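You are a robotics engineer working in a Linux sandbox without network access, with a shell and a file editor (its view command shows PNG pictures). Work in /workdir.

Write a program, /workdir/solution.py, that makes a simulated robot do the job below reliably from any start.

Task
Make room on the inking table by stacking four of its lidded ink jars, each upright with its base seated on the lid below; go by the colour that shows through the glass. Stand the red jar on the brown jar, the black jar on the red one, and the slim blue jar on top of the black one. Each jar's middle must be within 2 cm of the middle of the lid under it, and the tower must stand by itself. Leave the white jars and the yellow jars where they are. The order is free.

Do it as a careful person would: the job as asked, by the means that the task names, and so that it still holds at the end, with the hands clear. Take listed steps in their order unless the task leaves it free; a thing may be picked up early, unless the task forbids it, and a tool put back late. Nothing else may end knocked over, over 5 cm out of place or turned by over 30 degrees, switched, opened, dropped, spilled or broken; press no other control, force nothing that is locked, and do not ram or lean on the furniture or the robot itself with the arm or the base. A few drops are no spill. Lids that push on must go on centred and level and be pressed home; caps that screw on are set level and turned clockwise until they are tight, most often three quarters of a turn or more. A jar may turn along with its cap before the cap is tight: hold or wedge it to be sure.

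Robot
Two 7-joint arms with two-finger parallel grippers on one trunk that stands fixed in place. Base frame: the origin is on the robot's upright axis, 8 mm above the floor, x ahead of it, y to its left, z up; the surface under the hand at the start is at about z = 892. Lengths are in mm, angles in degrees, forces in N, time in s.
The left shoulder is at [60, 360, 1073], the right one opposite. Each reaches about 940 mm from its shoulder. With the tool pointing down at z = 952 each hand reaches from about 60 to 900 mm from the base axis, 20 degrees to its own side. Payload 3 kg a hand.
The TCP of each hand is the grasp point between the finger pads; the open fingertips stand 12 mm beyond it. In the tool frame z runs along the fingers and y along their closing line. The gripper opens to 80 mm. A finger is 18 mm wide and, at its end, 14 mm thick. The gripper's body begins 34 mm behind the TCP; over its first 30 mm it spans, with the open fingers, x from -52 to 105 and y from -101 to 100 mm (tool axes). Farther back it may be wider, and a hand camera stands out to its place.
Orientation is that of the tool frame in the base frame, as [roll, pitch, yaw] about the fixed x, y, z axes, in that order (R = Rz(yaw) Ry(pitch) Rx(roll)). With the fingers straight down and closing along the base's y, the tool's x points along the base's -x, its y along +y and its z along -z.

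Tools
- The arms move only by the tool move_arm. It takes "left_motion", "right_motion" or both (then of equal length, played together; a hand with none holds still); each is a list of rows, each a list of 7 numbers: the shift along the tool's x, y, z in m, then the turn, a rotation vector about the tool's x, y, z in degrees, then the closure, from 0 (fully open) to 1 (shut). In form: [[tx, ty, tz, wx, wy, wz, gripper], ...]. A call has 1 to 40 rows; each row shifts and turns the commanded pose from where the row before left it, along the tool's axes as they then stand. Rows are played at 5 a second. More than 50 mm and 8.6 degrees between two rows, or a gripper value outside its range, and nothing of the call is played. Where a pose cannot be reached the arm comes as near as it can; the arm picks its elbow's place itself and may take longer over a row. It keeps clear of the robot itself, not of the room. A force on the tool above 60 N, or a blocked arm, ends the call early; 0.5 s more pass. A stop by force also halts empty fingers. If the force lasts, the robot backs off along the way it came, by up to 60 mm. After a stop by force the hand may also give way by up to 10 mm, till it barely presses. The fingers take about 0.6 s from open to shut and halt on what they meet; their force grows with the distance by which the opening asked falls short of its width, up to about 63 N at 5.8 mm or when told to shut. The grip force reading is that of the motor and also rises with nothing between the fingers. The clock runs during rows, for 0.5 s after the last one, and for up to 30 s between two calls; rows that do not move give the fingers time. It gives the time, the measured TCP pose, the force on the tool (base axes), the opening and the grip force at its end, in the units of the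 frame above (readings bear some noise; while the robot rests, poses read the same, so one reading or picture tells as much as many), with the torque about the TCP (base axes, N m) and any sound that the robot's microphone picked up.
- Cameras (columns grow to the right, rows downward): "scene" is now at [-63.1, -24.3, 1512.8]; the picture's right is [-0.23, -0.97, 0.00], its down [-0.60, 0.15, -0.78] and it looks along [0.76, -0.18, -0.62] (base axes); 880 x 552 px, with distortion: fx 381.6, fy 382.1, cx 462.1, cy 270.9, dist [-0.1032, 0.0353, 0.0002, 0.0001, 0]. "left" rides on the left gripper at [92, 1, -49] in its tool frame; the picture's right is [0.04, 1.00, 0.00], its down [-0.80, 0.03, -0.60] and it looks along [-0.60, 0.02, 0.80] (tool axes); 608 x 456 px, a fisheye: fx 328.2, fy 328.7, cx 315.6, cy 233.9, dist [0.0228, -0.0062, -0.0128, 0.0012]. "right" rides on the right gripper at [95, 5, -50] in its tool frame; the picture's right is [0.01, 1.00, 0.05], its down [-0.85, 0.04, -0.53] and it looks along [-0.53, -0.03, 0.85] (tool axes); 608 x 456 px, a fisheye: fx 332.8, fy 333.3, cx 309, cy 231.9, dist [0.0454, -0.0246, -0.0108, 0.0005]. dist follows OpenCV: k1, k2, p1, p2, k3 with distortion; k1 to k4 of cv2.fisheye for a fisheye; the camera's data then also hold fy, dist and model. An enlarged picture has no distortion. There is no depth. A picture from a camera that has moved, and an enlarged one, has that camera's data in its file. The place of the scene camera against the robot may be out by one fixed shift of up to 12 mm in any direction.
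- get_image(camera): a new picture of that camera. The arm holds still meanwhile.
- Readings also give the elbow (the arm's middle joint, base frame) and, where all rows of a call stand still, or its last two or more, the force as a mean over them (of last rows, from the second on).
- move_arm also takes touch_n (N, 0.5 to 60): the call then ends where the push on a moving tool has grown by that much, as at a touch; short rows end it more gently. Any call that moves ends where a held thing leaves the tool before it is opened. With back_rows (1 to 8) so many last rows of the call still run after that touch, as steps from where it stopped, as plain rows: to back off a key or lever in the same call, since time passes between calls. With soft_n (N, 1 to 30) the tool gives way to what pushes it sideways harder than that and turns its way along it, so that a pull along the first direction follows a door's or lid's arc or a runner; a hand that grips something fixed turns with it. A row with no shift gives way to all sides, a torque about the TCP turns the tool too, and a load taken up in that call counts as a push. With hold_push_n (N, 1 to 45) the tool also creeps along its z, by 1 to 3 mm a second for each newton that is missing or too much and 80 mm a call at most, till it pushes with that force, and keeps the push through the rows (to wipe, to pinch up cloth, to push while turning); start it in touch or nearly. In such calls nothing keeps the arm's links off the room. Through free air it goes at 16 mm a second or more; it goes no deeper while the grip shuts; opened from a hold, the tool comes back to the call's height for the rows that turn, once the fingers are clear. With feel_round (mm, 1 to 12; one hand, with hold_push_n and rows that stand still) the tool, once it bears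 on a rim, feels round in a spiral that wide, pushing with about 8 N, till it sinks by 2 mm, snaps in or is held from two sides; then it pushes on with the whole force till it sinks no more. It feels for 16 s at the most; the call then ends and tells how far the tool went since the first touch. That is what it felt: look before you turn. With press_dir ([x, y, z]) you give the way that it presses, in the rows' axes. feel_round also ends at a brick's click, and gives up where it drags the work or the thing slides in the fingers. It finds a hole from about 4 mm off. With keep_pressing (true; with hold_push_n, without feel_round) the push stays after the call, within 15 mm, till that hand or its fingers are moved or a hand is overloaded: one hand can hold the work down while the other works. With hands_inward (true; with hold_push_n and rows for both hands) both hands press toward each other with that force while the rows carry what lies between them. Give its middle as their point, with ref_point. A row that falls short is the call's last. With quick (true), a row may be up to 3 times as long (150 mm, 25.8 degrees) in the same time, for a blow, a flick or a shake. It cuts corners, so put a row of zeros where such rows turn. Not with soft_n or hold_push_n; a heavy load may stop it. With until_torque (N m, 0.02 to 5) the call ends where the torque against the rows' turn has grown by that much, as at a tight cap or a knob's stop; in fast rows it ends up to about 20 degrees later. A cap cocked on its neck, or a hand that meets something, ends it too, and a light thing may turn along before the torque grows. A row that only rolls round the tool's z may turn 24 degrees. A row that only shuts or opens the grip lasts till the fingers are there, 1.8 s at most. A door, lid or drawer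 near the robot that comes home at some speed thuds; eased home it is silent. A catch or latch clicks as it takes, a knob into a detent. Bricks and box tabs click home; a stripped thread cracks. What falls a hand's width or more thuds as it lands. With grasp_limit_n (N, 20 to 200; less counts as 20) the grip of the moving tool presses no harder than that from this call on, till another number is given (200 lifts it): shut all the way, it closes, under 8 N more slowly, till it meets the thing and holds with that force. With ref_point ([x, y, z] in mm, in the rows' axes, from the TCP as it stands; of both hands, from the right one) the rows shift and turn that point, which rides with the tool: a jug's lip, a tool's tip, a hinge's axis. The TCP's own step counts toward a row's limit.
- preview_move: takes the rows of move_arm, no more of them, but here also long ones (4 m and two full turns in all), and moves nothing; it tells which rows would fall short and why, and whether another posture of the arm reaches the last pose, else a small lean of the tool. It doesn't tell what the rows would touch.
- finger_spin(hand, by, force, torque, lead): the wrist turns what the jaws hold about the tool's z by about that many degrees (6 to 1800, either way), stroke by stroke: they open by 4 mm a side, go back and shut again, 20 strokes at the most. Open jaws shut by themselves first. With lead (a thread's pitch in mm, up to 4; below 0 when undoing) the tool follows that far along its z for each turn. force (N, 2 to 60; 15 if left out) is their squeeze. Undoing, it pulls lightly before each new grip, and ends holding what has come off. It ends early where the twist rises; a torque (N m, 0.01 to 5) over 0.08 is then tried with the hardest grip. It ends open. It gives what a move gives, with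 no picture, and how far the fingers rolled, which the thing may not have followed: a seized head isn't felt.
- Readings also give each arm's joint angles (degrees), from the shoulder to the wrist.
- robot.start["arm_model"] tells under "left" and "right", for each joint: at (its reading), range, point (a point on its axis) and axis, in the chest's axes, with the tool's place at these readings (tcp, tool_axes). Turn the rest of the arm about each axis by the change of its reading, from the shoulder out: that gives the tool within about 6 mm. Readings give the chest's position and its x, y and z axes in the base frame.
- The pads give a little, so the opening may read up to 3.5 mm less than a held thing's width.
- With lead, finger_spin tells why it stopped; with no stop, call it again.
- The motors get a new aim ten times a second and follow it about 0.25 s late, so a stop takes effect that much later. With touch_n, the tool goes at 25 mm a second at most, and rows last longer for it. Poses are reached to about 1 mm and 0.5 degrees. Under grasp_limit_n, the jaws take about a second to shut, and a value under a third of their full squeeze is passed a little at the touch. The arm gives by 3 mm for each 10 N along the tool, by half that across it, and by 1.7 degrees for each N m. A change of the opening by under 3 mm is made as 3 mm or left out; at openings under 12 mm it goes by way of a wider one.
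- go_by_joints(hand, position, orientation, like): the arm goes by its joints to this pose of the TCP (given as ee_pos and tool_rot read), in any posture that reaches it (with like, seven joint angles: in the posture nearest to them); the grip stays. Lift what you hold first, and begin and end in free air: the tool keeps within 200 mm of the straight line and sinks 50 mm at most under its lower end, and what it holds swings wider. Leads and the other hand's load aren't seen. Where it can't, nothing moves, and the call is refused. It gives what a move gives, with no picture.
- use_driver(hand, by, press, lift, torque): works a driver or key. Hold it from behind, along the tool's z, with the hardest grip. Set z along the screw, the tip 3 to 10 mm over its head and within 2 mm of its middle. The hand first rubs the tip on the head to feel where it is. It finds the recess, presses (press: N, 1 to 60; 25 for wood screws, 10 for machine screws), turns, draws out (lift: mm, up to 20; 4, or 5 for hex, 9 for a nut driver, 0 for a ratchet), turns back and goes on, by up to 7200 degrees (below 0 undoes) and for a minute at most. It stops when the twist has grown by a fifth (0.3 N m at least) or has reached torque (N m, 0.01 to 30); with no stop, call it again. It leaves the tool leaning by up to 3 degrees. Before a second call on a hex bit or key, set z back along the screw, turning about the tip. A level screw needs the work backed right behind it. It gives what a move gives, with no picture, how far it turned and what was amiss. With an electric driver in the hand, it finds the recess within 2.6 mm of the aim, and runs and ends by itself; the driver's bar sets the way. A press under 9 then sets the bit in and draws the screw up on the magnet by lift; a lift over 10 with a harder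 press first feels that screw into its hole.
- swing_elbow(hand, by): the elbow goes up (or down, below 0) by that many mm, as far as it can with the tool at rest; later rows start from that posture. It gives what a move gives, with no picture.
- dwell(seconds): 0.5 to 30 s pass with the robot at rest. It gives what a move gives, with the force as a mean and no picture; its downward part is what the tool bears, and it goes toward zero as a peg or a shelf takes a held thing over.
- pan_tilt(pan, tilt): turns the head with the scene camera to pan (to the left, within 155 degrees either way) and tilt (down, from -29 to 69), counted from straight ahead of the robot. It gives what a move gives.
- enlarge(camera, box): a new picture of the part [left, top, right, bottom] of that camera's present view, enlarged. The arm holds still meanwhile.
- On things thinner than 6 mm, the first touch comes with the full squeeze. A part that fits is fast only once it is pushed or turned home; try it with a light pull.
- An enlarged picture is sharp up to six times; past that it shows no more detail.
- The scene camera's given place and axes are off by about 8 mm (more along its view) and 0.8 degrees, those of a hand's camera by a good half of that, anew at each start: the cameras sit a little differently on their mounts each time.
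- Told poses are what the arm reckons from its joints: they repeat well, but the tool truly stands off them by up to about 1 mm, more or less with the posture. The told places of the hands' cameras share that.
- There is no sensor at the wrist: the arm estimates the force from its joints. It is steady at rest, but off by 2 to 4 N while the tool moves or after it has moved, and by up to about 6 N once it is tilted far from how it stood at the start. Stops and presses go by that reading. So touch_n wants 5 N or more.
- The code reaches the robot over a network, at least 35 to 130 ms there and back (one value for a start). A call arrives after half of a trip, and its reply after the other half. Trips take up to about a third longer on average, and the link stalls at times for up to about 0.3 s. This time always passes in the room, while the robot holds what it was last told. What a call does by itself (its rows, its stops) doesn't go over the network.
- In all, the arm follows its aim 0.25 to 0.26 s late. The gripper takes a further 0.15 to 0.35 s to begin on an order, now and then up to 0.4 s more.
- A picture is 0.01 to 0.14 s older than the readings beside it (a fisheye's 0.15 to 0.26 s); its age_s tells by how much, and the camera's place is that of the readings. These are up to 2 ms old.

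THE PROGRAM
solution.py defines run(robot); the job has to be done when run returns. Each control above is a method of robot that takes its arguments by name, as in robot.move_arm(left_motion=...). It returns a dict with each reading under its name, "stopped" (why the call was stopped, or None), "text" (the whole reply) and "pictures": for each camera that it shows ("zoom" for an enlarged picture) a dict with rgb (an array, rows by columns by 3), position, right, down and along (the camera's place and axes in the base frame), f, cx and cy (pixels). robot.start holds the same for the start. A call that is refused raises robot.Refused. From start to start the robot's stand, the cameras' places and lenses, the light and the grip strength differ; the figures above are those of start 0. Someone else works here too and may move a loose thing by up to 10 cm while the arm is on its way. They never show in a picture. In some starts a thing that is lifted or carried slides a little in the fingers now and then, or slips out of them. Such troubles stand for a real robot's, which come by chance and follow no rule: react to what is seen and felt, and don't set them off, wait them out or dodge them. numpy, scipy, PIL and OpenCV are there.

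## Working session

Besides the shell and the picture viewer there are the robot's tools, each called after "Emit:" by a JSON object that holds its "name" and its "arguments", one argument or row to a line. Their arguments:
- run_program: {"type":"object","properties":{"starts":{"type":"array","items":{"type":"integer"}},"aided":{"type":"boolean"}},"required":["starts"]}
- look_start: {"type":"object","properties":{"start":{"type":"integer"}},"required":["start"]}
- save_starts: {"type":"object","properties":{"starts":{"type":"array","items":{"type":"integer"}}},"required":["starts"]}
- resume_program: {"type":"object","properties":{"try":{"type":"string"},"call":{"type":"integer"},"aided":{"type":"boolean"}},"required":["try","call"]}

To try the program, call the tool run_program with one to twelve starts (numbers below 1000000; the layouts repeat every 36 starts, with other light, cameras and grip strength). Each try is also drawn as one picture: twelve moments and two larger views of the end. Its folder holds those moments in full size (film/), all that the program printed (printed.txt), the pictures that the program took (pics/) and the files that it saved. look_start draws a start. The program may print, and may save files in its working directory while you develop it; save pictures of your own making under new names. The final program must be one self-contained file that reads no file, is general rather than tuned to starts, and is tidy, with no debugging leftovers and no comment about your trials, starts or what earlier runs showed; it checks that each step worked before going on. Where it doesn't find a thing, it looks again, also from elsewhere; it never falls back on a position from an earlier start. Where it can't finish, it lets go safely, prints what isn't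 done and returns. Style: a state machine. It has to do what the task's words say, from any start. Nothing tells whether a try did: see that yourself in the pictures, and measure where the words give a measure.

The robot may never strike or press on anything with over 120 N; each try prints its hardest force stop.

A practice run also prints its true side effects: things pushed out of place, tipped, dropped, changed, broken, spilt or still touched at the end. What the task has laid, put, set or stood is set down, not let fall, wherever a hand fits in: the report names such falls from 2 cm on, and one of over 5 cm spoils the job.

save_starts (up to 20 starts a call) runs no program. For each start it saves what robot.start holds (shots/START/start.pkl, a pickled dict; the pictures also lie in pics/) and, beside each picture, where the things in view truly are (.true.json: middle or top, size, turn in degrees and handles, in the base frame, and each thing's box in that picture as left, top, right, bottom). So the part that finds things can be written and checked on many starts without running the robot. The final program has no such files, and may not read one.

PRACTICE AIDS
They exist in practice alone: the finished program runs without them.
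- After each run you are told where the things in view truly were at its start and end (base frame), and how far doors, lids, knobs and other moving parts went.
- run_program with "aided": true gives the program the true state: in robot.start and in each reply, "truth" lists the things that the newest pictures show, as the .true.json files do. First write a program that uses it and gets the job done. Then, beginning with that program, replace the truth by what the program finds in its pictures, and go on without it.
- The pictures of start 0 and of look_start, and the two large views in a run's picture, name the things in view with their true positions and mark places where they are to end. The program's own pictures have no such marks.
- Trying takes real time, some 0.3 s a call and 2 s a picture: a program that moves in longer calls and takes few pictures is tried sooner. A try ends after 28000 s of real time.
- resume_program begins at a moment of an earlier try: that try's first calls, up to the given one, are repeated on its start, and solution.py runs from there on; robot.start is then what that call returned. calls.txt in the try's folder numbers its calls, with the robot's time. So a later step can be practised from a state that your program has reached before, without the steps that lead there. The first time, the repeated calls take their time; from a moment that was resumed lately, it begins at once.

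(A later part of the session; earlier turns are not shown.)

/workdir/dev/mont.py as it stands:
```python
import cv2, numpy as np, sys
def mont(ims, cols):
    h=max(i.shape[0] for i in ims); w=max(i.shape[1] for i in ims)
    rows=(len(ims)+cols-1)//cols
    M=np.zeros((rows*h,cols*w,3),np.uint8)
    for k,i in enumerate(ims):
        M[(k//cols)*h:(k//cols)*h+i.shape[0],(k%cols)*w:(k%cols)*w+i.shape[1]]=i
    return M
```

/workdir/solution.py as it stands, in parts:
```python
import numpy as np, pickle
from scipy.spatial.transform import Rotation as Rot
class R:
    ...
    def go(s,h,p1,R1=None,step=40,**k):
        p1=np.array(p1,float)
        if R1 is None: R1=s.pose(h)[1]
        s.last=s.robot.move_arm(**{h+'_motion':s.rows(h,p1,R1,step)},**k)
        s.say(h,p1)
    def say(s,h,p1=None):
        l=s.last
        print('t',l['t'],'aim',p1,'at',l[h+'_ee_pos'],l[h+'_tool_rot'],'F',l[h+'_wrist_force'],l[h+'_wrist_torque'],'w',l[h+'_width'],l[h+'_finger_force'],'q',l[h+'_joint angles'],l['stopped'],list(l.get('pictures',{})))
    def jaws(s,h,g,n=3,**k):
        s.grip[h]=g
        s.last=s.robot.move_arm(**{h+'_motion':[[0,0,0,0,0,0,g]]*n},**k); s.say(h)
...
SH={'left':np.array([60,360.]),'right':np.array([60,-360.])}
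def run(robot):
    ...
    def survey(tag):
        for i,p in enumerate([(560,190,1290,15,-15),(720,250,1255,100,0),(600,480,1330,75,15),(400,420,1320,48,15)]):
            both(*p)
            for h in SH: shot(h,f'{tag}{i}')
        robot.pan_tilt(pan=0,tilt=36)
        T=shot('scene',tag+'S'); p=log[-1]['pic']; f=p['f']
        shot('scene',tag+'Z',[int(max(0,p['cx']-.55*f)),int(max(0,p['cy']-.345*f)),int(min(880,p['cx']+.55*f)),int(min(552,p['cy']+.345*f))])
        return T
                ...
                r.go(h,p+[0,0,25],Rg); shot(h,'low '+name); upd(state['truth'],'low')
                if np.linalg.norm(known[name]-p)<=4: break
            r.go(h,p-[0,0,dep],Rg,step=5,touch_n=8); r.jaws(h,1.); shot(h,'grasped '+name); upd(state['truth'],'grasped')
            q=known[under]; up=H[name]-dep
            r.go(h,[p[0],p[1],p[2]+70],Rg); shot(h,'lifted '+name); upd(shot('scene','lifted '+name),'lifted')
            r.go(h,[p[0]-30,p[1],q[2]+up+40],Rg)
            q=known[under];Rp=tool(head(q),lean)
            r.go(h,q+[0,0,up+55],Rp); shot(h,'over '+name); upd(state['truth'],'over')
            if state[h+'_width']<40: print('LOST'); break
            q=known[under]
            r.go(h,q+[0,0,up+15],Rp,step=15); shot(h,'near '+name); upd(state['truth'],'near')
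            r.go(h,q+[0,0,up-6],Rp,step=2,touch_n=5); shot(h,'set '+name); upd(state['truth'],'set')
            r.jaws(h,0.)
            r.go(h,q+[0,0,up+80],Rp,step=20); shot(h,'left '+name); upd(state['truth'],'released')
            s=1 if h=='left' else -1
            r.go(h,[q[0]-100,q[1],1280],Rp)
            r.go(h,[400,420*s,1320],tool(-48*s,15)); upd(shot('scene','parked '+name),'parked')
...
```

Emit:
{"name": "run_program", "arguments": {
  "starts": [1,5,7,8],
  "aided": true
}}

```text
start 1: the program ran to its end; ended at 107 s after 103 calls; force stops 0; side effects: none; picture: runs/004_start1/film.png
truly, at the start (base frame, mm): ink jar middle [614.0, -36.0, 926.0], turned 6.0 degrees; ink jar middle [594.0, -187.0, 926.0], turned 0.0 degrees; ink jar middle [762.0, -108.0, 928.0], turned -6.0 degrees; ink jar middle [718.0, 31.0, 933.0], turned 4.0 degrees; lid middle [565.0, -346.0, 962.0], turned 8.0 degrees; polish bottle middle [759.0, 218.0, 962.0], turned -66.0 degrees; lid middle [631.0, -392.0, 957.0], turned -26.0 degrees; water spray bottle trigger middle [802.0, -328.0, 1077.0], turned to -0.0 degrees (shut 0.0, open 20.0); ink jar middle [565.0, -346.0, 931.0], turned 8.0 degrees; lid middle [788.0, 455.0, 1129.0], turned -9.0 degrees; lid middle [718.0, 31.0, 967.0], turned 4.0 degrees; lid middle [594.0, -187.0, 952.0], turned 0.0 degrees; ink jar middle [631.0, -392.0, 928.0], turned -26.0 degrees; drawing ink bottle middle [788.0, 455.0, 1015.0], turned -9.0 degrees; lid middle [614.0, -36.0, 952.0], turned 6.0 degrees; lid middle [559.0, -576.0, 942.0], turned 21.0 degrees
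truly, at the end (base frame, mm): ink jar middle [595.0, -186.0, 987.0], turned -6.0 degrees; ink jar middle [594.0, -187.0, 926.0], turned 0.0 degrees; ink jar middle [595.0, -187.0, 1051.0], turned -8.0 degrees; ink jar middle [594.0, -188.0, 1122.0], turned -9.0 degrees; lid middle [594.0, -188.0, 1156.0], turned -9.0 degrees; lid middle [595.0, -187.0, 1079.0], turned -8.0 degrees; lid middle [565.0, -346.0, 962.0], turned 8.0 degrees; lid middle [631.0, -392.0, 957.0], turned -26.0 degrees; lid middle [595.0, -186.0, 1013.0], turned -6.0 degrees; lid middle [788.0, 455.0, 1129.0], turned -9.0 degrees; ink jar middle [565.0, -346.0, 931.0], turned 8.0 degrees; lid middle [559.0, -576.0, 942.0], turned 21.0 degrees
truly, parts that move: water spray bottle trigger turns from 0 (shut) to 20 (open) degrees: -0 at the start, -0 to -0 on the way, -0 at the end; soap spray bottle trigger turns from 0 (shut) to 20 (open) degrees: -0 at the start, -0 to -0 on the way, -0 at the end
 w 79.5 0.1 q [-67.7, -17.2, 78.8, 113.0, 19.2, 66.7, -13.5] None []
t 90.7 aim [ 595.         -187.         1213.61445587] at [594.7, -186.4, 1213.6] [-179.7, 4.9, -161.8] F [-1.3, -0.5, -0.4] [0.14, -0.02, -0.11] w 79.5 0.0 q [-66.5, -17.3, 74.8, 102.0, 17.6, 78.1, -12.7] None []
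  TRUTH released 90.7 [([595.0, -186.0, 987.0], 0), ([594.0, -187.0, 926.0], 0), ([595.0, -187.0, 1051.0], 0), ([594.0, -188.0, 1122.0], 0)]
t 92.0 aim [ 495. -187. 1280.] at [494.5, -187.6, 1279.5] [179.9, 5.3, -161.9] F [0.2, 0.5, -0.1] [-0.12, 0.01, 0.01] w 79.5 0.1 q [-47.7, -34.9, 48.9, 107.8, 27.6, 91.2, -19.5] None []
t 94.0 aim [ 400. -420. 1320.] at [400.0, -419.6, 1320.7] [179.8, 15.1, -132.1] F [1.4, 0.8, 0.5] [-0.04, 0.36, -0.03] w 79.5 0.1 q [-38.1, -39.9, 11.5, 119.3, 22.2, 96.3, -73.8] None []
  TRUTH parked 94.0 [([595.0, -186.0, 987.0], 0), ([594.0, -187.0, 926.0], 0), ([595.0, -187.0, 1051.0], 0), ([594.0, -188.0, 1122.0], 0)]
t 96.5 aim [560, 190, 1290] at [560.5, 190.5, 1289.0] [179.8, -15.0, 165.4] F [0.3, 1.8, 0.1] [0.09, -0.03, 0.03] w 80.0 0.0 q [-18.7, 11.4, 43.7, 72.7, -5.7, 113.8, 9.1] None []
t 96.5 aim None at [561.6, -190.9, 1288.6] [180.0, -15.1, -165.3] F [-0.8, 0.2, 0.0] [-0.06, -0.1, -0.01] w 79.5 0.0 q [-32.7, 16.5, 63.5, 72.1, -11.4, 114.7, 13.5] None []
t 100.3 aim [720, 250, 1255] at [718.4, 248.9, 1255.7] [179.9, 0.1, 79.8] F [-0.6, -0.3, 0.3] [0.28, -0.02, 0.0] w 80.0 0.1 q [-19.5, 33.5, 51.2, 53.8, -26.0, 102.2, -79.6] None []
t 100.3 aim None at [719.1, -249.8, 1254.5] [-180.0, -0.2, -80.0] F [-0.1, 0.2, -0.1] [-0.15, 0.08, -0.08] w 79.5 0.0 q [-25.0, 39.9, 67.6, 52.6, -38.2, 105.7, -75.3] None []
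t 103.2 aim [600, 480, 1330] at [600.8, 480.2, 1329.8] [-179.9, 15.0, 104.8] F [-0.8, 0.2, 0.6] [0.19, -0.19, 0.09] w 80.0 0.1 q [-66.1, 5.7, 51.5, 76.6, 10.7, 99.8, -88.0] None []
t 103.2 aim None at [601.0, -480.1, 1330.2] [-179.9, 15.1, -104.7] F [-0.8, -0.3, 1.1] [-0.12, 0.14, 0.03] w 79.5 0.0 q [-88.0, 29.2, 96.7, 76.4, -15.4, 100.5, -71.0] None []
t 105.3 aim [400, 420, 1320] at [400.3, 419.2, 1320.2] [179.9, 15.0, 132.3] F [-0.9, 0.0, 0.4] [0.18, -0.08, -0.13] w 80.0 0.0 q [-68.8, -47.3, 26.5, 117.6, 35.5, 105.5, -88.0] None []
t 105.3 aim None at [399.7, -419.5, 1320.6] [-179.8, 14.9, -132.1] F [-0.7, 0.9, -0.2] [-0.08, 0.05, -0.06] w 79.5 0.1 q [-135.6, 53.5, 147.9, 119.8, -18.8, 94.3, -30.8] None []
  TRUTH end 105.3 [([595.0, -186.0, 987.0], 0), ([594.0, -187.0, 926.0], 0), ([595.0, -187.0, 1051.0], 0), ([594.0, -188.0, 1122.0], 0)]

start 5: the program ran to its end; ended at 111 s after 103 calls; force stops 0; side effects: none; picture: runs/004_start5/film.png
truly, at the start (base frame, mm): ink jar middle [646.0, -103.0, 929.0], turned 8.0 degrees; ink jar middle [660.0, -265.0, 929.0], turned -8.0 degrees; ink jar middle [830.0, -167.0, 931.0], turned -3.0 degrees; ink jar middle [775.0, -33.0, 936.0], turned -8.0 degrees; hard ground bottle middle [621.0, 90.0, 970.0], turned -44.0 degrees; lid middle [610.0, -415.0, 965.0], turned 6.0 degrees; ink jar middle [610.0, -415.0, 934.0], turned 6.0 degrees; lid middle [660.0, -265.0, 955.0], turned -8.0 degrees; lid middle [646.0, -103.0, 955.0], turned 8.0 degrees; lid middle [675.0, -463.0, 960.0], turned -28.0 degrees; lid middle [775.0, -33.0, 970.0], turned -8.0 degrees; ink jar middle [675.0, -463.0, 931.0], turned -28.0 degrees; lid middle [598.0, -645.0, 945.0], turned 19.0 degrees; lid middle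 [846.0, 392.0, 1127.0], turned 41.0 degrees; ink jar middle [598.0, -645.0, 924.0], turned 19.0 degrees; lid middle [830.0, -167.0, 960.0], turned -3.0 degrees
truly, at the end (base frame, mm): ink jar middle [660.0, -264.0, 990.0], turned -7.0 degrees; ink jar middle [660.0, -265.0, 929.0], turned -8.0 degrees; ink jar middle [661.0, -263.0, 1054.0], turned -8.0 degrees; ink jar middle [662.0, -262.0, 1126.0], turned -24.0 degrees; lid middle [662.0, -262.0, 1159.0], turned -24.0 degrees; lid middle [661.0, -263.0, 1083.0], turned -8.0 degrees; lid middle [610.0, -415.0, 965.0], turned 6.0 degrees; lid middle [660.0, -264.0, 1016.0], turned -7.0 degrees; ink jar middle [610.0, -415.0, 934.0], turned 6.0 degrees
truly, parts that move: water spray bottle trigger turns from 0 (shut) to 20 (open) degrees: -0 at the start, -0 to -0 on the way, -0 at the end; soap spray bottle trigger turns from 0 (shut) to 20 (open) degrees: -0 at the start, -0 to -0 on the way, -0 at the end
0.01] w 79.7 0.0 q [-53.8, 5.8, 65.0, 108.0, -6.2, 59.3, 4.3] None []
t 93.3 aim [ 661.         -263.         1218.52582635] at [660.7, -262.7, 1218.5] [180.0, 9.9, -171.0] F [-1.6, -0.6, -1.4] [0.1, -0.11, -0.06] w 79.7 0.1 q [-52.5, 4.6, 64.1, 96.8, -4.8, 71.3, 3.3] None []
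  TRUTH released 93.3 [([660.0, -264.0, 990.0], 0), ([660.0, -265.0, 929.0], 0), ([661.0, -263.0, 1054.0], 0), ([662.0, -262.0, 1126.0], 0)]
t 94.7 aim [ 561. -263. 1280.] at [561.5, -263.3, 1279.4] [-179.8, 10.0, -170.4] F [-0.9, 0.7, -0.1] [-0.11, -0.07, -0.05] w 79.7 0.0 q [-51.0, -24.9, 48.7, 105.8, 20.8, 81.4, -14.4] None []
t 97.2 aim [ 400. -420. 1320.] at [400.1, -419.1, 1320.9] [-179.9, 15.0, -132.1] F [-1.8, -0.6, -1.0] [0.06, -0.17, -0.1] w 79.7 0.1 q [-36.5, -39.9, 10.7, 119.4, 21.4, 95.7, -73.0] None []
  TRUTH parked 97.2 [([660.0, -264.0, 990.0], 0), ([660.0, -265.0, 929.0], 0), ([661.0, -263.0, 1054.0], 0), ([662.0, -262.0, 1126.0], 0)]
t 100.5 aim [560, 190, 1290] at [559.7, 190.2, 1289.3] [-179.8, -14.9, 164.8] F [0.3, -1.5, 1.5] [0.2, 0.0, -0.15] w 79.9 0.0 q [-12.2, 10.1, 35.5, 72.9, -3.9, 113.5, 7.4] None []
t 100.5 aim None at [558.3, -190.8, 1290.3] [179.8, -15.1, -165.1] F [-0.7, 0.2, 1.8] [0.01, -0.08, -0.07] w 79.7 0.1 q [-33.4, 15.8, 63.8, 72.5, -10.8, 114.7, 13.1] None []
t 103.7 aim [720, 250, 1255] at [719.9, 250.4, 1255.3] [-179.7, -0.2, 80.0] F [1.3, -0.9, -0.1] [0.05, 0.11, -0.15] w 79.9 0.1 q [-13.7, 31.4, 40.2, 52.7, -20.3, 101.9, -82.1] None []
t 103.7 aim None at [720.4, -249.3, 1254.8] [180.0, 0.0, -80.0] F [-0.6, -1.0, -0.1] [0.08, -0.02, -0.07] w 79.7 0.1 q [-24.3, 40.0, 66.8, 51.8, -37.9, 105.9, -75.5] None []
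t 106.0 aim [600, 480, 1330] at [599.2, 479.6, 1329.7] [179.9, 15.2, 105.0] F [1.0, -2.5, 1.5] [0.31, 0.13, -0.07] w 79.9 0.0 q [-51.9, 3.6, 35.2, 77.4, 13.3, 99.7, -89.5] None []
t 106.0 aim None at [600.4, -480.3, 1330.8] [-179.9, 15.0, -104.8] F [-2.9, 0.5, 1.3] [-0.16, -0.17, -0.27] w 79.7 0.0 q [-88.9, 27.1, 95.5, 76.6, -13.2, 100.1, -72.3] None []
t 108.8 aim [400, 420, 1320] at [401.0, 420.6, 1320.2] [180.0, 14.9, 131.9] F [0.7, -0.8, 2.0] [0.04, 0.0, -0.03] w 79.9 0.0 q [-57.0, -43.4, 21.5, 118.2, 30.1, 101.1, -82.6] None []
t 108.8 aim None at [401.6, -418.2, 1320.0] [179.8, 14.9, -132.1] F [-1.2, -0.1, 0.8] [0.05, -0.1, 0.0] w 79.7 0.1 q [-135.1, 53.3, 147.6, 119.7, -18.6, 94.3, -30.6] None []
  TRUTH end 108.8 [([660.0, -264.0, 990.0], 0), ([660.0, -265.0, 929.0], 0), ([661.0, -263.0, 1054.0], 0), ([662.0, -262.0, 1126.0], 0)]

start 7: the program ran to its end; ended at 101 s after 103 calls; force stops 0; side effects: none; picture: runs/004_start7/film.png
truly, at the start (base frame, mm): ink jar middle [590.0, -99.0, 928.0], turned -12.0 degrees; ink jar middle [615.0, -248.0, 928.0], turned -18.0 degrees; ink jar middle [750.0, -167.0, 930.0], turned -23.0 degrees; ink jar middle [720.0, -30.0, 935.0], turned -1.0 degrees; lid middle [555.0, -406.0, 964.0], turned 6.0 degrees; lid middle [615.0, -248.0, 954.0], turned -18.0 degrees; ink jar middle [555.0, -406.0, 933.0], turned 6.0 degrees; lid middle [620.0, -454.0, 959.0], turned -28.0 degrees; foil roll middle [604.0, 52.0, 959.0], turned -96.0 degrees; ink jar middle [620.0, -454.0, 930.0], turned -28.0 degrees; lid middle [590.0, -99.0, 954.0], turned -12.0 degrees; lid middle [720.0, -30.0, 969.0], turned -1.0 degrees; water spray bottle trigger middle [802.0, -449.0, 1079.0], turned to -0.0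 degrees (shut 0.0, open 20.0); lid middle [750.0, -167.0, 959.0], turned -23.0 degrees; lid middle [543.0, -636.0, 944.0], turned 19.0 degrees; lid middle [794.0, 391.0, 1129.0], turned 32.0 degrees
truly, at the end (base frame, mm): ink jar middle [617.0, -248.0, 989.0], turned -26.0 degrees; ink jar middle [615.0, -248.0, 928.0], turned -18.0 degrees; ink jar middle [617.0, -249.0, 1053.0], turned -27.0 degrees; ink jar middle [617.0, -249.0, 1125.0], turned -16.0 degrees; lid middle [617.0, -249.0, 1158.0], turned -16.0 degrees; lid middle [617.0, -249.0, 1082.0], turned -27.0 degrees; lid middle [555.0, -406.0, 964.0], turned 6.0 degrees; lid middle [617.0, -248.0, 1015.0], turned -26.0 degrees; lid middle [620.0, -454.0, 959.0], turned -28.0 degrees; ink jar middle [555.0, -406.0, 933.0], turned 6.0 degrees; lid middle [794.0, 391.0, 1129.0], turned 32.0 degrees
truly, parts that move: water spray bottle trigger turns from 0 (shut) to 20 (open) degrees: -0 at the start, -0 to -0 on the way, -0 at the end; soap spray bottle trigger turns from 0 (shut) to 20 (open) degrees: -0 at the start, -0 to -0 on the way, -0 at the end
F [-0.8, 0.6, 1.5] [0.13, -0.3, 0.23] w 80.0 0.1 q [-88.0, -25.5, 87.5, 106.2, 26.4, 76.6, -18.9] None []
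t 84.6 aim [ 617.  -249.  1213.5] at [616.7, -248.0, 1213.3] [179.9, 0.1, -169.0] F [-1.2, 0.4, 0.8] [0.05, -0.16, 0.09] w 80.0 0.0 q [-88.7, -23.2, 85.6, 95.4, 23.2, 86.7, -15.9] None []
  TRUTH released 84.6 [([617.0, -248.0, 989.0], 0), ([615.0, -248.0, 928.0], 0), ([617.0, -249.0, 1053.0], 0), ([617.0, -249.0, 1125.0], 0)]
t 85.8 aim [ 517. -249. 1280.] at [517.3, -249.2, 1280.3] [-179.7, 0.2, -168.6] F [0.7, -0.5, -0.6] [0.16, 0.03, 0.0] w 80.0 0.0 q [-62.9, -33.9, 54.4, 102.6, 27.0, 97.5, -21.2] None []
t 87.6 aim [ 400. -420. 1320.] at [399.3, -419.6, 1320.5] [179.8, 15.2, -132.0] F [-0.5, 0.6, 1.4] [-0.08, -0.09, 0.08] w 80.0 0.1 q [-47.2, -41.5, 16.3, 119.0, 26.2, 98.5, -78.2] None []
  TRUTH parked 87.6 [([617.0, -248.0, 989.0], 0), ([615.0, -248.0, 928.0], 0), ([617.0, -249.0, 1053.0], 0), ([617.0, -249.0, 1125.0], 0)]
t 91.0 aim [560, 190, 1290] at [558.7, 189.8, 1290.2] [179.9, -15.0, 165.0] F [-0.3, 1.3, 1.7] [-0.24, -0.2, -0.02] w 80.0 0.0 q [-11.7, 10.1, 35.1, 72.8, -4.0, 113.8, 7.6] None []
t 91.0 aim None at [560.0, -189.9, 1289.0] [180.0, -15.2, -165.2] F [-0.4, -0.1, -0.1] [0.23, -0.24, 0.01] w 80.0 0.2 q [-38.0, 20.6, 73.5, 72.0, -15.6, 115.7, 17.0] None []
t 94.8 aim [720, 250, 1255] at [719.8, 248.7, 1253.8] [-179.8, 0.1, 80.0] F [1.1, 1.9, 0.6] [-0.26, 0.07, 0.03] w 80.0 0.0 q [-13.7, 31.0, 39.7, 53.4, -19.5, 101.3, -82.2] None []
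t 94.8 aim None at [721.3, -250.2, 1254.2] [-179.8, -0.2, -79.9] F [-0.9, 0.6, 0.5] [0.17, -0.17, -0.07] w 80.0 0.0 q [-25.9, 43.2, 73.7, 51.5, -43.9, 107.6, -74.1] None []
t 96.9 aim [600, 480, 1330] at [599.3, 481.0, 1331.1] [179.8, 15.2, 105.3] F [1.1, 0.8, -0.4] [-0.15, 0.03, 0.18] w 80.0 0.1 q [-51.8, 3.8, 35.1, 77.1, 13.3, 99.8, -89.3] None []
t 96.9 aim None at [601.2, -479.9, 1331.2] [179.9, 15.0, -105.2] F [0.3, 0.8, 0.8] [-0.08, 0.0, 0.16] w 80.0 0.0 q [-84.8, 38.1, 103.2, 75.4, -25.3, 103.6, -64.3] None []
t 99.5 aim [400, 420, 1320] at [401.3, 421.9, 1319.6] [179.8, 14.8, 131.7] F [1.0, 0.3, 1.3] [-0.08, 0.01, 0.1] w 80.0 0.1 q [-56.2, -43.1, 21.1, 118.4, 29.6, 100.7, -82.5] None []
t 99.5 aim None at [399.7, -421.1, 1320.2] [-179.8, 14.9, -131.6] F [-0.9, -0.3, 0.2] [-0.17, -0.08, 0.14] w 80.0 0.0 q [-128.9, 57.0, 146.0, 119.3, -23.0, 96.5, -26.9] None []
  TRUTH end 99.5 [([617.0, -248.0, 989.0], 0), ([615.0, -248.0, 928.0], 0), ([617.0, -249.0, 1053.0], 0), ([617.0, -249.0, 1125.0], 0)]

start 8: the program ran to its end; ended at 113 s after 103 calls; force stops 0; side effects: none; picture: runs/004_start8/film.png
truly, at the start (base frame, mm): ink jar middle [633.0, 14.0, 937.0], turned 20.0 degrees; ink jar middle [667.0, -127.0, 937.0], turned 12.0 degrees; ink jar middle [810.0, -9.0, 939.0], turned -14.0 degrees; ink jar middle [750.0, 103.0, 944.0], turned 17.0 degrees; alcohol can middle [768.0, 304.0, 1002.0], turned 42.0 degrees; lid middle [750.0, 103.0, 978.0], turned 17.0 degrees; lid middle [649.0, -296.0, 973.0], turned 18.0 degrees; ink jar middle [649.0, -296.0, 942.0], turned 18.0 degrees; lid middle [633.0, 14.0, 963.0], turned 20.0 degrees; lid middle [667.0, -127.0, 963.0], turned 12.0 degrees; lid middle [722.0, -330.0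, 968.0], turned -17.0 degrees; lid middle [711.0, 535.0, 1122.0], turned -49.0 degrees; lid middle [810.0, -9.0, 968.0], turned -14.0 degrees; ink jar middle [722.0, -330.0, 939.0], turned -17.0 degrees; drawing ink bottle middle [711.0, 535.0, 1017.0], turned -49.0 degrees; lid middle [682.0, -524.0, 953.0], turned 30.0 degrees
truly, at the end (base frame, mm): ink jar middle [666.0, -126.0, 998.0], turned 7.0 degrees; ink jar middle [667.0, -127.0, 937.0], turned 12.0 degrees; ink jar middle [666.0, -124.0, 1062.0], turned -20.0 degrees; ink jar middle [667.0, -124.0, 1134.0], turned 5.0 degrees; lid middle [711.0, 535.0, 1122.0], turned -49.0 degrees; lid middle [667.0, -124.0, 1167.0], turned 5.0 degrees; lid middle [649.0, -296.0, 973.0], turned 18.0 degrees
truly, parts that move: water spray bottle trigger turns from 0 (shut) to 20 (open) degrees: -0 at the start, -0 to -0 on the way, -0 at the end
6] [0.01, 0.14, 0.06] w 79.9 0.0 q [-39.4, 11.1, 64.4, 106.4, -14.1, 49.3, 9.1] None []
t 95.8 aim [ 666.         -124.         1229.82381891] at [665.5, -124.2, 1229.0] [-180.0, 19.9, -158.3] F [0.1, 0.7, 0.8] [0.01, -0.01, -0.06] w 79.9 0.1 q [-39.6, 8.5, 65.0, 96.5, -9.7, 60.1, 5.6] None []
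  TRUTH released 95.8 [([666.0, -126.0, 998.0], 0), ([667.0, -127.0, 937.0], 0), ([666.0, -124.0, 1062.0], 0), ([667.0, -124.0, 1134.0], 0)]
t 97.9 aim [ 566. -124. 1280.] at [566.7, -125.1, 1279.5] [179.7, 20.1, -158.9] F [1.1, 0.3, 1.0] [-0.02, 0.01, -0.03] w 79.9 0.1 q [-39.6, -22.8, 53.2, 106.9, 22.3, 67.7, -11.6] None []
t 101.1 aim [ 400. -420. 1320.] at [399.2, -418.8, 1319.8] [180.0, 15.2, -132.0] F [2.0, 0.8, 0.4] [0.12, 0.15, 0.09] w 79.9 0.0 q [-28.8, -39.5, 6.2, 120.1, 18.5, 94.1, -69.7] None []
  TRUTH parked 101.1 [([666.0, -126.0, 998.0], 0), ([667.0, -127.0, 937.0], 0), ([666.0, -124.0, 1062.0], 0), ([667.0, -124.0, 1134.0], 0)]
t 103.6 aim [560, 190, 1290] at [559.8, 189.2, 1290.4] [179.8, -14.9, 165.0] F [-1.3, -1.7, 1.0] [0.13, -0.38, 0.01] w 79.9 0.0 q [-18.7, 11.3, 43.8, 72.6, -5.8, 113.9, 8.9] None []
t 103.6 aim None at [560.2, -189.8, 1289.8] [-179.8, -14.9, -165.1] F [0.6, 2.3, 0.1] [-0.24, 0.09, 0.17] w 79.9 0.0 q [-24.0, 12.6, 50.8, 72.5, -7.4, 114.0, 10.3] None []
t 106.8 aim [720, 250, 1255] at [720.1, 251.2, 1253.1] [-179.8, 0.2, 79.7] F [-3.2, -0.6, -0.2] [0.14, -0.58, -0.07] w 79.9 0.0 q [-19.3, 33.9, 50.9, 53.4, -26.1, 102.4, -80.0] None []
t 106.8 aim None at [720.3, -250.5, 1254.1] [180.0, 0.1, -79.9] F [0.9, 0.7, 0.3] [0.01, 0.05, 0.16] w 79.9 0.0 q [-21.9, 35.9, 57.3, 53.2, -30.4, 103.4, -78.2] None []
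t 109.2 aim [600, 480, 1330] at [598.8, 479.0, 1330.4] [179.9, 15.3, 105.1] F [-0.2, -0.4, 0.0] [0.01, -0.32, -0.22] w 79.9 0.2 q [-62.5, 4.0, 46.5, 77.6, 12.6, 99.5, -88.8] None []
t 109.2 aim None at [599.6, -479.4, 1330.4] [180.0, 14.9, -105.1] F [2.5, 0.2, 2.5] [-0.01, 0.29, 0.21] w 79.9 0.1 q [-79.1, 7.2, 66.6, 77.1, 8.4, 99.3, -86.3] None []
t 111.3 aim [400, 420, 1320] at [399.8, 419.1, 1318.9] [179.8, 15.0, 132.5] F [-1.4, -1.8, 2.4] [0.31, -0.25, 0.05] w 79.9 0.0 q [-68.5, -47.6, 26.3, 118.0, 35.4, 105.3, -87.9] None []
t 111.3 aim None at [400.3, -420.1, 1320.8] [-179.8, 15.1, -131.8] F [2.4, 0.1, 2.3] [0.02, 0.13, 0.1] w 79.9 0.1 q [-77.6, -50.6, 29.4, 116.8, 39.5, 109.7, -93.1] None []
  TRUTH end 111.3 [([666.0, -126.0, 998.0], 0), ([667.0, -127.0, 937.0], 0), ([666.0, -124.0, 1062.0], 0), ([667.0, -124.0, 1134.0], 0)]
```

```bash
cd /workdir && cat > dev/ev.py <<'E'
import pickle,sys,glob,numpy as np
for d in sorted(glob.glob(sys.argv[1])):
    L=pickle.load(open(d+'/log.pkl','rb')); print(d)
    prev=None
    for e in L:
        J=[t for t in e['truth'] if t['name']=='ink jar'][:4]
        if len(J)<4 or J[3]['size'][0]!=52: 
            print('  ',e['tag'],'incomplete',[(t['centre'],t['tilt']) for t in J]); continue
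        C=np.array([t['centre'] for t in J]); tag=e['tag'].split()
        if prev is not None:
            for i,n in enumerate(['red','brown','black','blue']):
                if np.linalg.norm(C[i]-prev[i])>4 and not(len(tag)>1 and tag[1]==n and tag[0] in('lifted','over','near','set')): print('   MOVED',n,e['tag'],e['state']['t'],prev[i],C[i],J[i]['tilt'])
        prev=C
        if tag[0] in('grasped','lifted','over','near','set') and e['cam']!='scene':
            i=['red','brown','black','blue'].index(tag[1]); rel=C[i]-e['state'][e['cam']+'_ee_pos']
            if tag[0]=='grasped': r0=rel
            if np.linalg.norm(rel-r0)>2.5 or J[i]['tilt']>1: print('   SLID',e['tag'],np.round(rel-r0,1),J[i]['tilt'],e['state'][e['cam']+'_width'])
E
python3 dev/ev.py 'runs/004*'; python3 -c "
import sys,pickle; sys.path.insert(0,'dev')
from mont import *
L=pickle.load(open('runs/004_start1/log.pkl','rb'))
ims=[e['pic']['rgb'][:,:,::-1] for e in L[:8]]+[cv2.resize(L[9]['pic']['rgb'][:,:,::-1],(608,380))]
cv2.imwrite('dev/m0.png',cv2.resize(mont(ims,3),None,fx=.85,fy=.85,interpolation=cv2.INTER_AREA))
print([(e['tag'],e['state']['right_elbow']) for e in L if e['cam']=='right' and e['tag'][0] in 'ab'])
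for s in range(20):
    d=pickle.load(open(f'shots/{s}/start.pkl','rb')); P=d['pictures']
    print(s,P['scene']['f'],P['scene']['position'],[(P[h]['f'],P[h].get('model'),np.round(P[h]['position']-d[h+'_ee_pos']).tolist(),round(np.degrees(np.arcsin(P[h]['along'][0])))) for h in ('left','right')])
"
```

```text
runs/004_start1
runs/004_start5
runs/004_start7
runs/004_start8
[('a0', [186.1, -325.0, 1372.0]), ('a1', [276.0, -340.1, 1316.9]), ('a2', [154.0, -393.1, 1384.2]), ('a3', [-54.9, -290.0, 1371.1]), ('b0', [205.1, -364.6, 1366.1]), ('b1', [297.9, -387.0, 1295.0]), ('b2', [147.0, -503.1, 1353.9]), ('b3', [-61.0, -540.3, 1317.0])]
0 381.6 [ -63.1  -24.3 1512.8] [(328.2, 'fisheye', [-92.0, 1.0, 48.0], 37), (332.8, 'fisheye', [-94.0, 5.0, 50.0], 32)]
1 487.3 [ -65.1  -26.1 1510.1] [(329.5, 'fisheye', [-94.0, -0.0, 47.0], 38), (330.4, 'fisheye', [-91.0, -3.0, 46.0], 38)]
2 379.0 [ -54.4   22.  1534.9] [(310.0, 'fisheye', [-86.0, -3.0, 48.0], 39), (347.6, 'fisheye', [-89.0, -1.0, 45.0], 35)]
3 394.3 [ -72.3  -33.3 1501.7] [(313.4, 'fisheye', [-88.0, 3.0, 46.0], 38), (319.3, 'fisheye', [-88.0, 5.0, 47.0], 32)]
4 394.3 [ -74.    17.1 1493.1] [(327.1, 'fisheye', [-86.0, -5.0, 48.0], 35), (323.5, 'fisheye', [-86.0, 1.0, 46.0], 34)]
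5 480.1 [ -62.9  -31.3 1517.5] [(314.8, 'fisheye', [-89.0, -1.0, 45.0], 31), (339.2, 'fisheye', [-89.0, 2.0, 50.0], 30)]
6 400.2 [ -65.3   33.2 1513.8] [(332.5, 'fisheye', [-94.0, -5.0, 50.0], 32), (342.0, 'fisheye', [-83.0, 2.0, 45.0], 38)]
7 524.9 [ -53.7   -3.4 1529.8] [(310.9, 'fisheye', [-90.0, 1.0, 49.0], 38), (336.9, 'fisheye', [-86.0, 1.0, 50.0], 33)]
8 427.9 [ -73.6   18.1 1493.8] [(318.6, 'fisheye', [-87.0, -4.0, 43.0], 35), (321.7, 'fisheye', [-81.0, -1.0, 44.0], 35)]
9 372.5 [ -53.4  -23.4 1540.5] [(311.1, 'fisheye', [-92.0, -3.0, 45.0], 32), (331.1, 'fisheye', [-88.0, 2.0, 44.0], 30)]
10 404.9 [ -66.    19.7 1505.7] [(324.5, 'fisheye', [-86.0, 1.0, 47.0], 31), (317.0, 'fisheye', [-94.0, -3.0, 50.0], 35)]
11 469.2 [ -62.2   -3.  1509.1] [(336.9, 'fisheye', [-88.0, 5.0, 47.0], 33), (329.2, 'fisheye', [-89.0, 4.0, 49.0], 32)]
12 383.2 [ -76.5  -39.4 1499.3] [(332.2, 'fisheye', [-93.0, 5.0, 49.0], 36), (323.2, 'fisheye', [-88.0, 5.0, 48.0], 35)]
13 534.5 [-5.8500e+01  6.0000e-01  1.5166e+03] [(323.6, 'fisheye', [-89.0, 6.0, 47.0], 31), (319.0, 'fisheye', [-90.0, 1.0, 46.0], 33)]
14 445.4 [ -58.6  -18.4 1520.2] [(327.7, 'fisheye', [-94.0, 5.0, 47.0], 32), (317.2, 'fisheye', [-84.0, 6.0, 48.0], 30)]
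15 493.5 [ -69.9   22.5 1500.4] [(344.2, 'fisheye', [-88.0, 5.0, 49.0], 37), (340.0, 'fisheye', [-82.0, -5.0, 45.0], 29)]
16 484.2 [ -62.3  -10.  1509.9] [(326.7, 'fisheye', [-96.0, -5.0, 49.0], 32), (321.2, 'fisheye', [-86.0, 0.0, 47.0], 33)]
17 454.0 [ -58.3  -27.7 1526.3] [(342.8, 'fisheye', [-87.0, -3.0, 44.0], 35), (332.0, 'fisheye', [-88.0, 4.0, 45.0], 33)]
18 369.9 [ -60.6   18.4 1515.6] [(339.2, 'fisheye', [-86.0, -4.0, 45.0], 29), (324.1, 'fisheye', [-92.0, 6.0, 46.0], 32)]
19 513.1 [ -66.2   22.1 1506.2] [(324.0, 'fisheye', [-86.0, 4.0, 47.0], 33), (311.1, 'fisheye', [-95.0, 0.0, 50.0], 31)]
```

View /workdir/dev/m0.png

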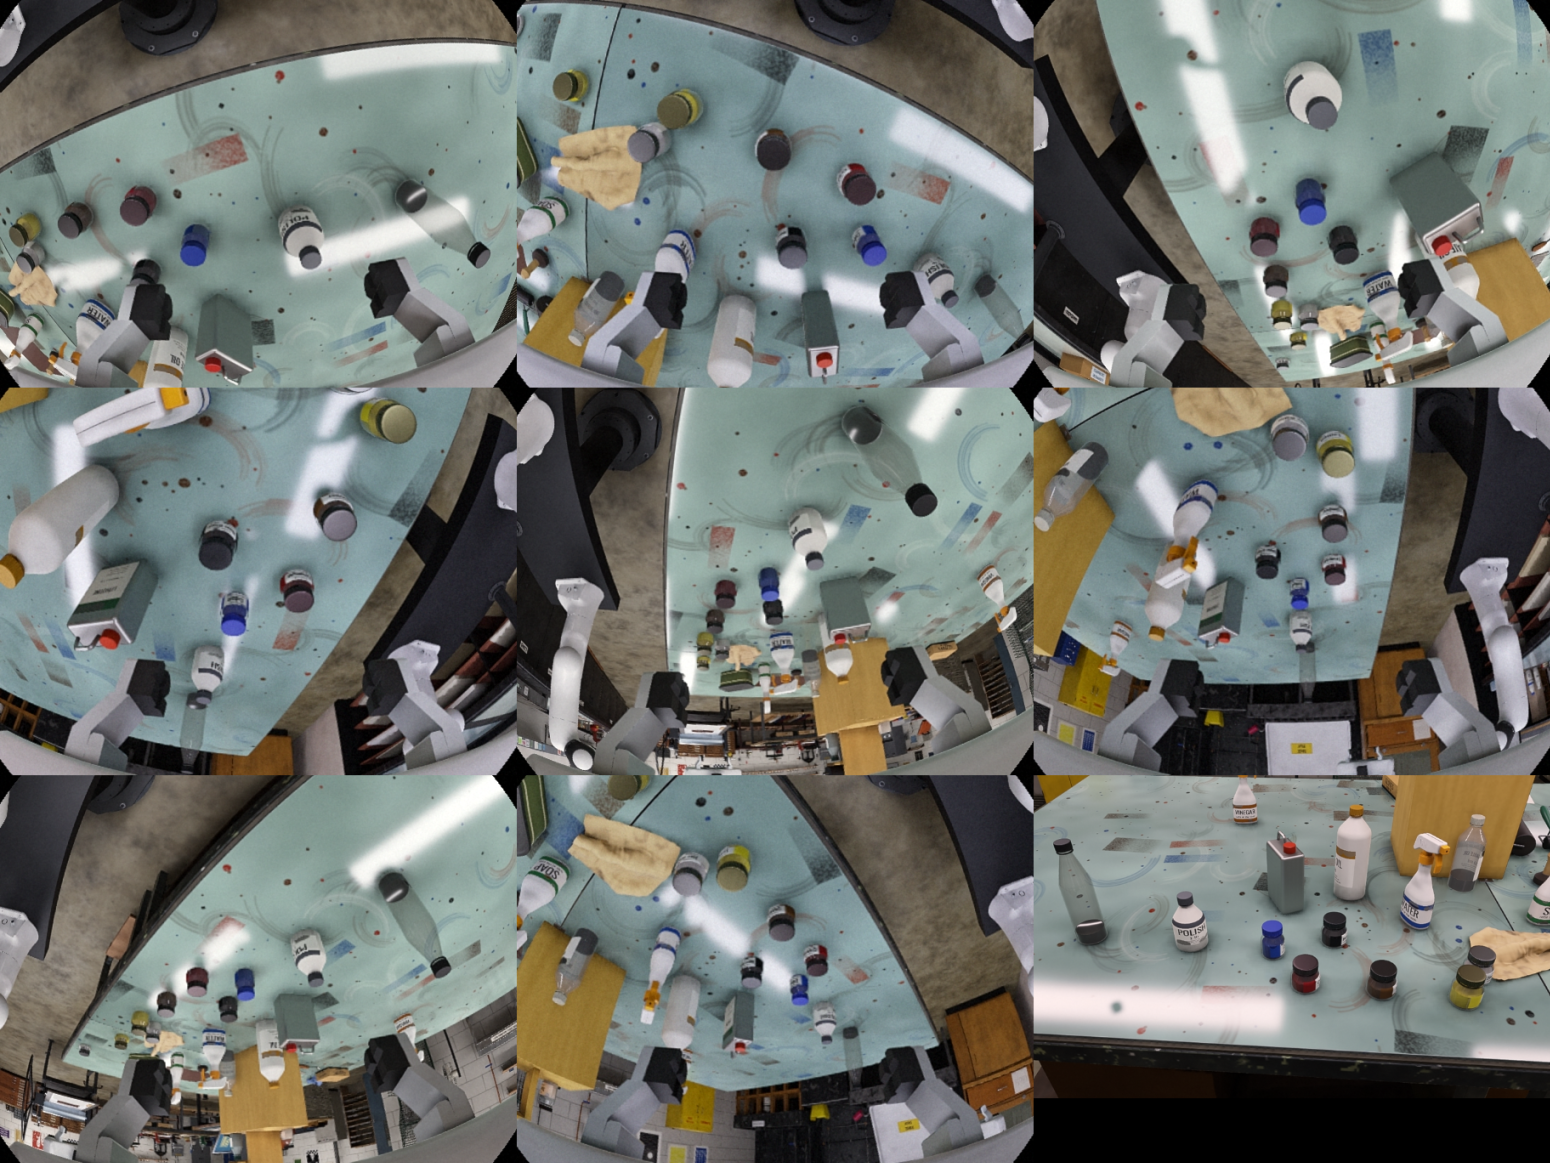

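```bash
cd /workdir && python3 - <<'E'
s=open('solution.py').read()
s=s.replace("[(560,190,1290,15,-15),(720,250,1255,100,0),(600,480,1330,75,15),(400,420,1320,48,15)]","[(480,190,1340,5,5),(590,190,1270,55,-12),(720,250,1255,100,0),(400,400,1320,42,18)]")
s=s.replace("        robot.pan_tilt(pan=0,tilt=36)","""        for h in SH:
            r.say(h); state.update(robot.swing_elbow(hand=h,by=100)); print('SWING',state['text'][-200:]); r.say(h)
        robot.pan_tilt(pan=0,tilt=33)""")
s=s.replace(".55*f",".66*f").replace(".345*f",".41*f")
s=s.replace("import numpy as np, pickle","import numpy as np, pickle, builtins\ndef print(*a):\n    with open('dbg.txt','a') as f: builtins.print(*a,file=f)")
s=s.replace("print('LOST'); break","builtins.print('LOST',state['text']); r.jaws(h,0.); r.go(h,[q[0]-100,q[1],1280],Rp); r.go(h,[400,420*(1 if h=='left' else -1),1320],Rp); break")
open('solution.py','w').write(s)
E
```

```text
(no output)
```

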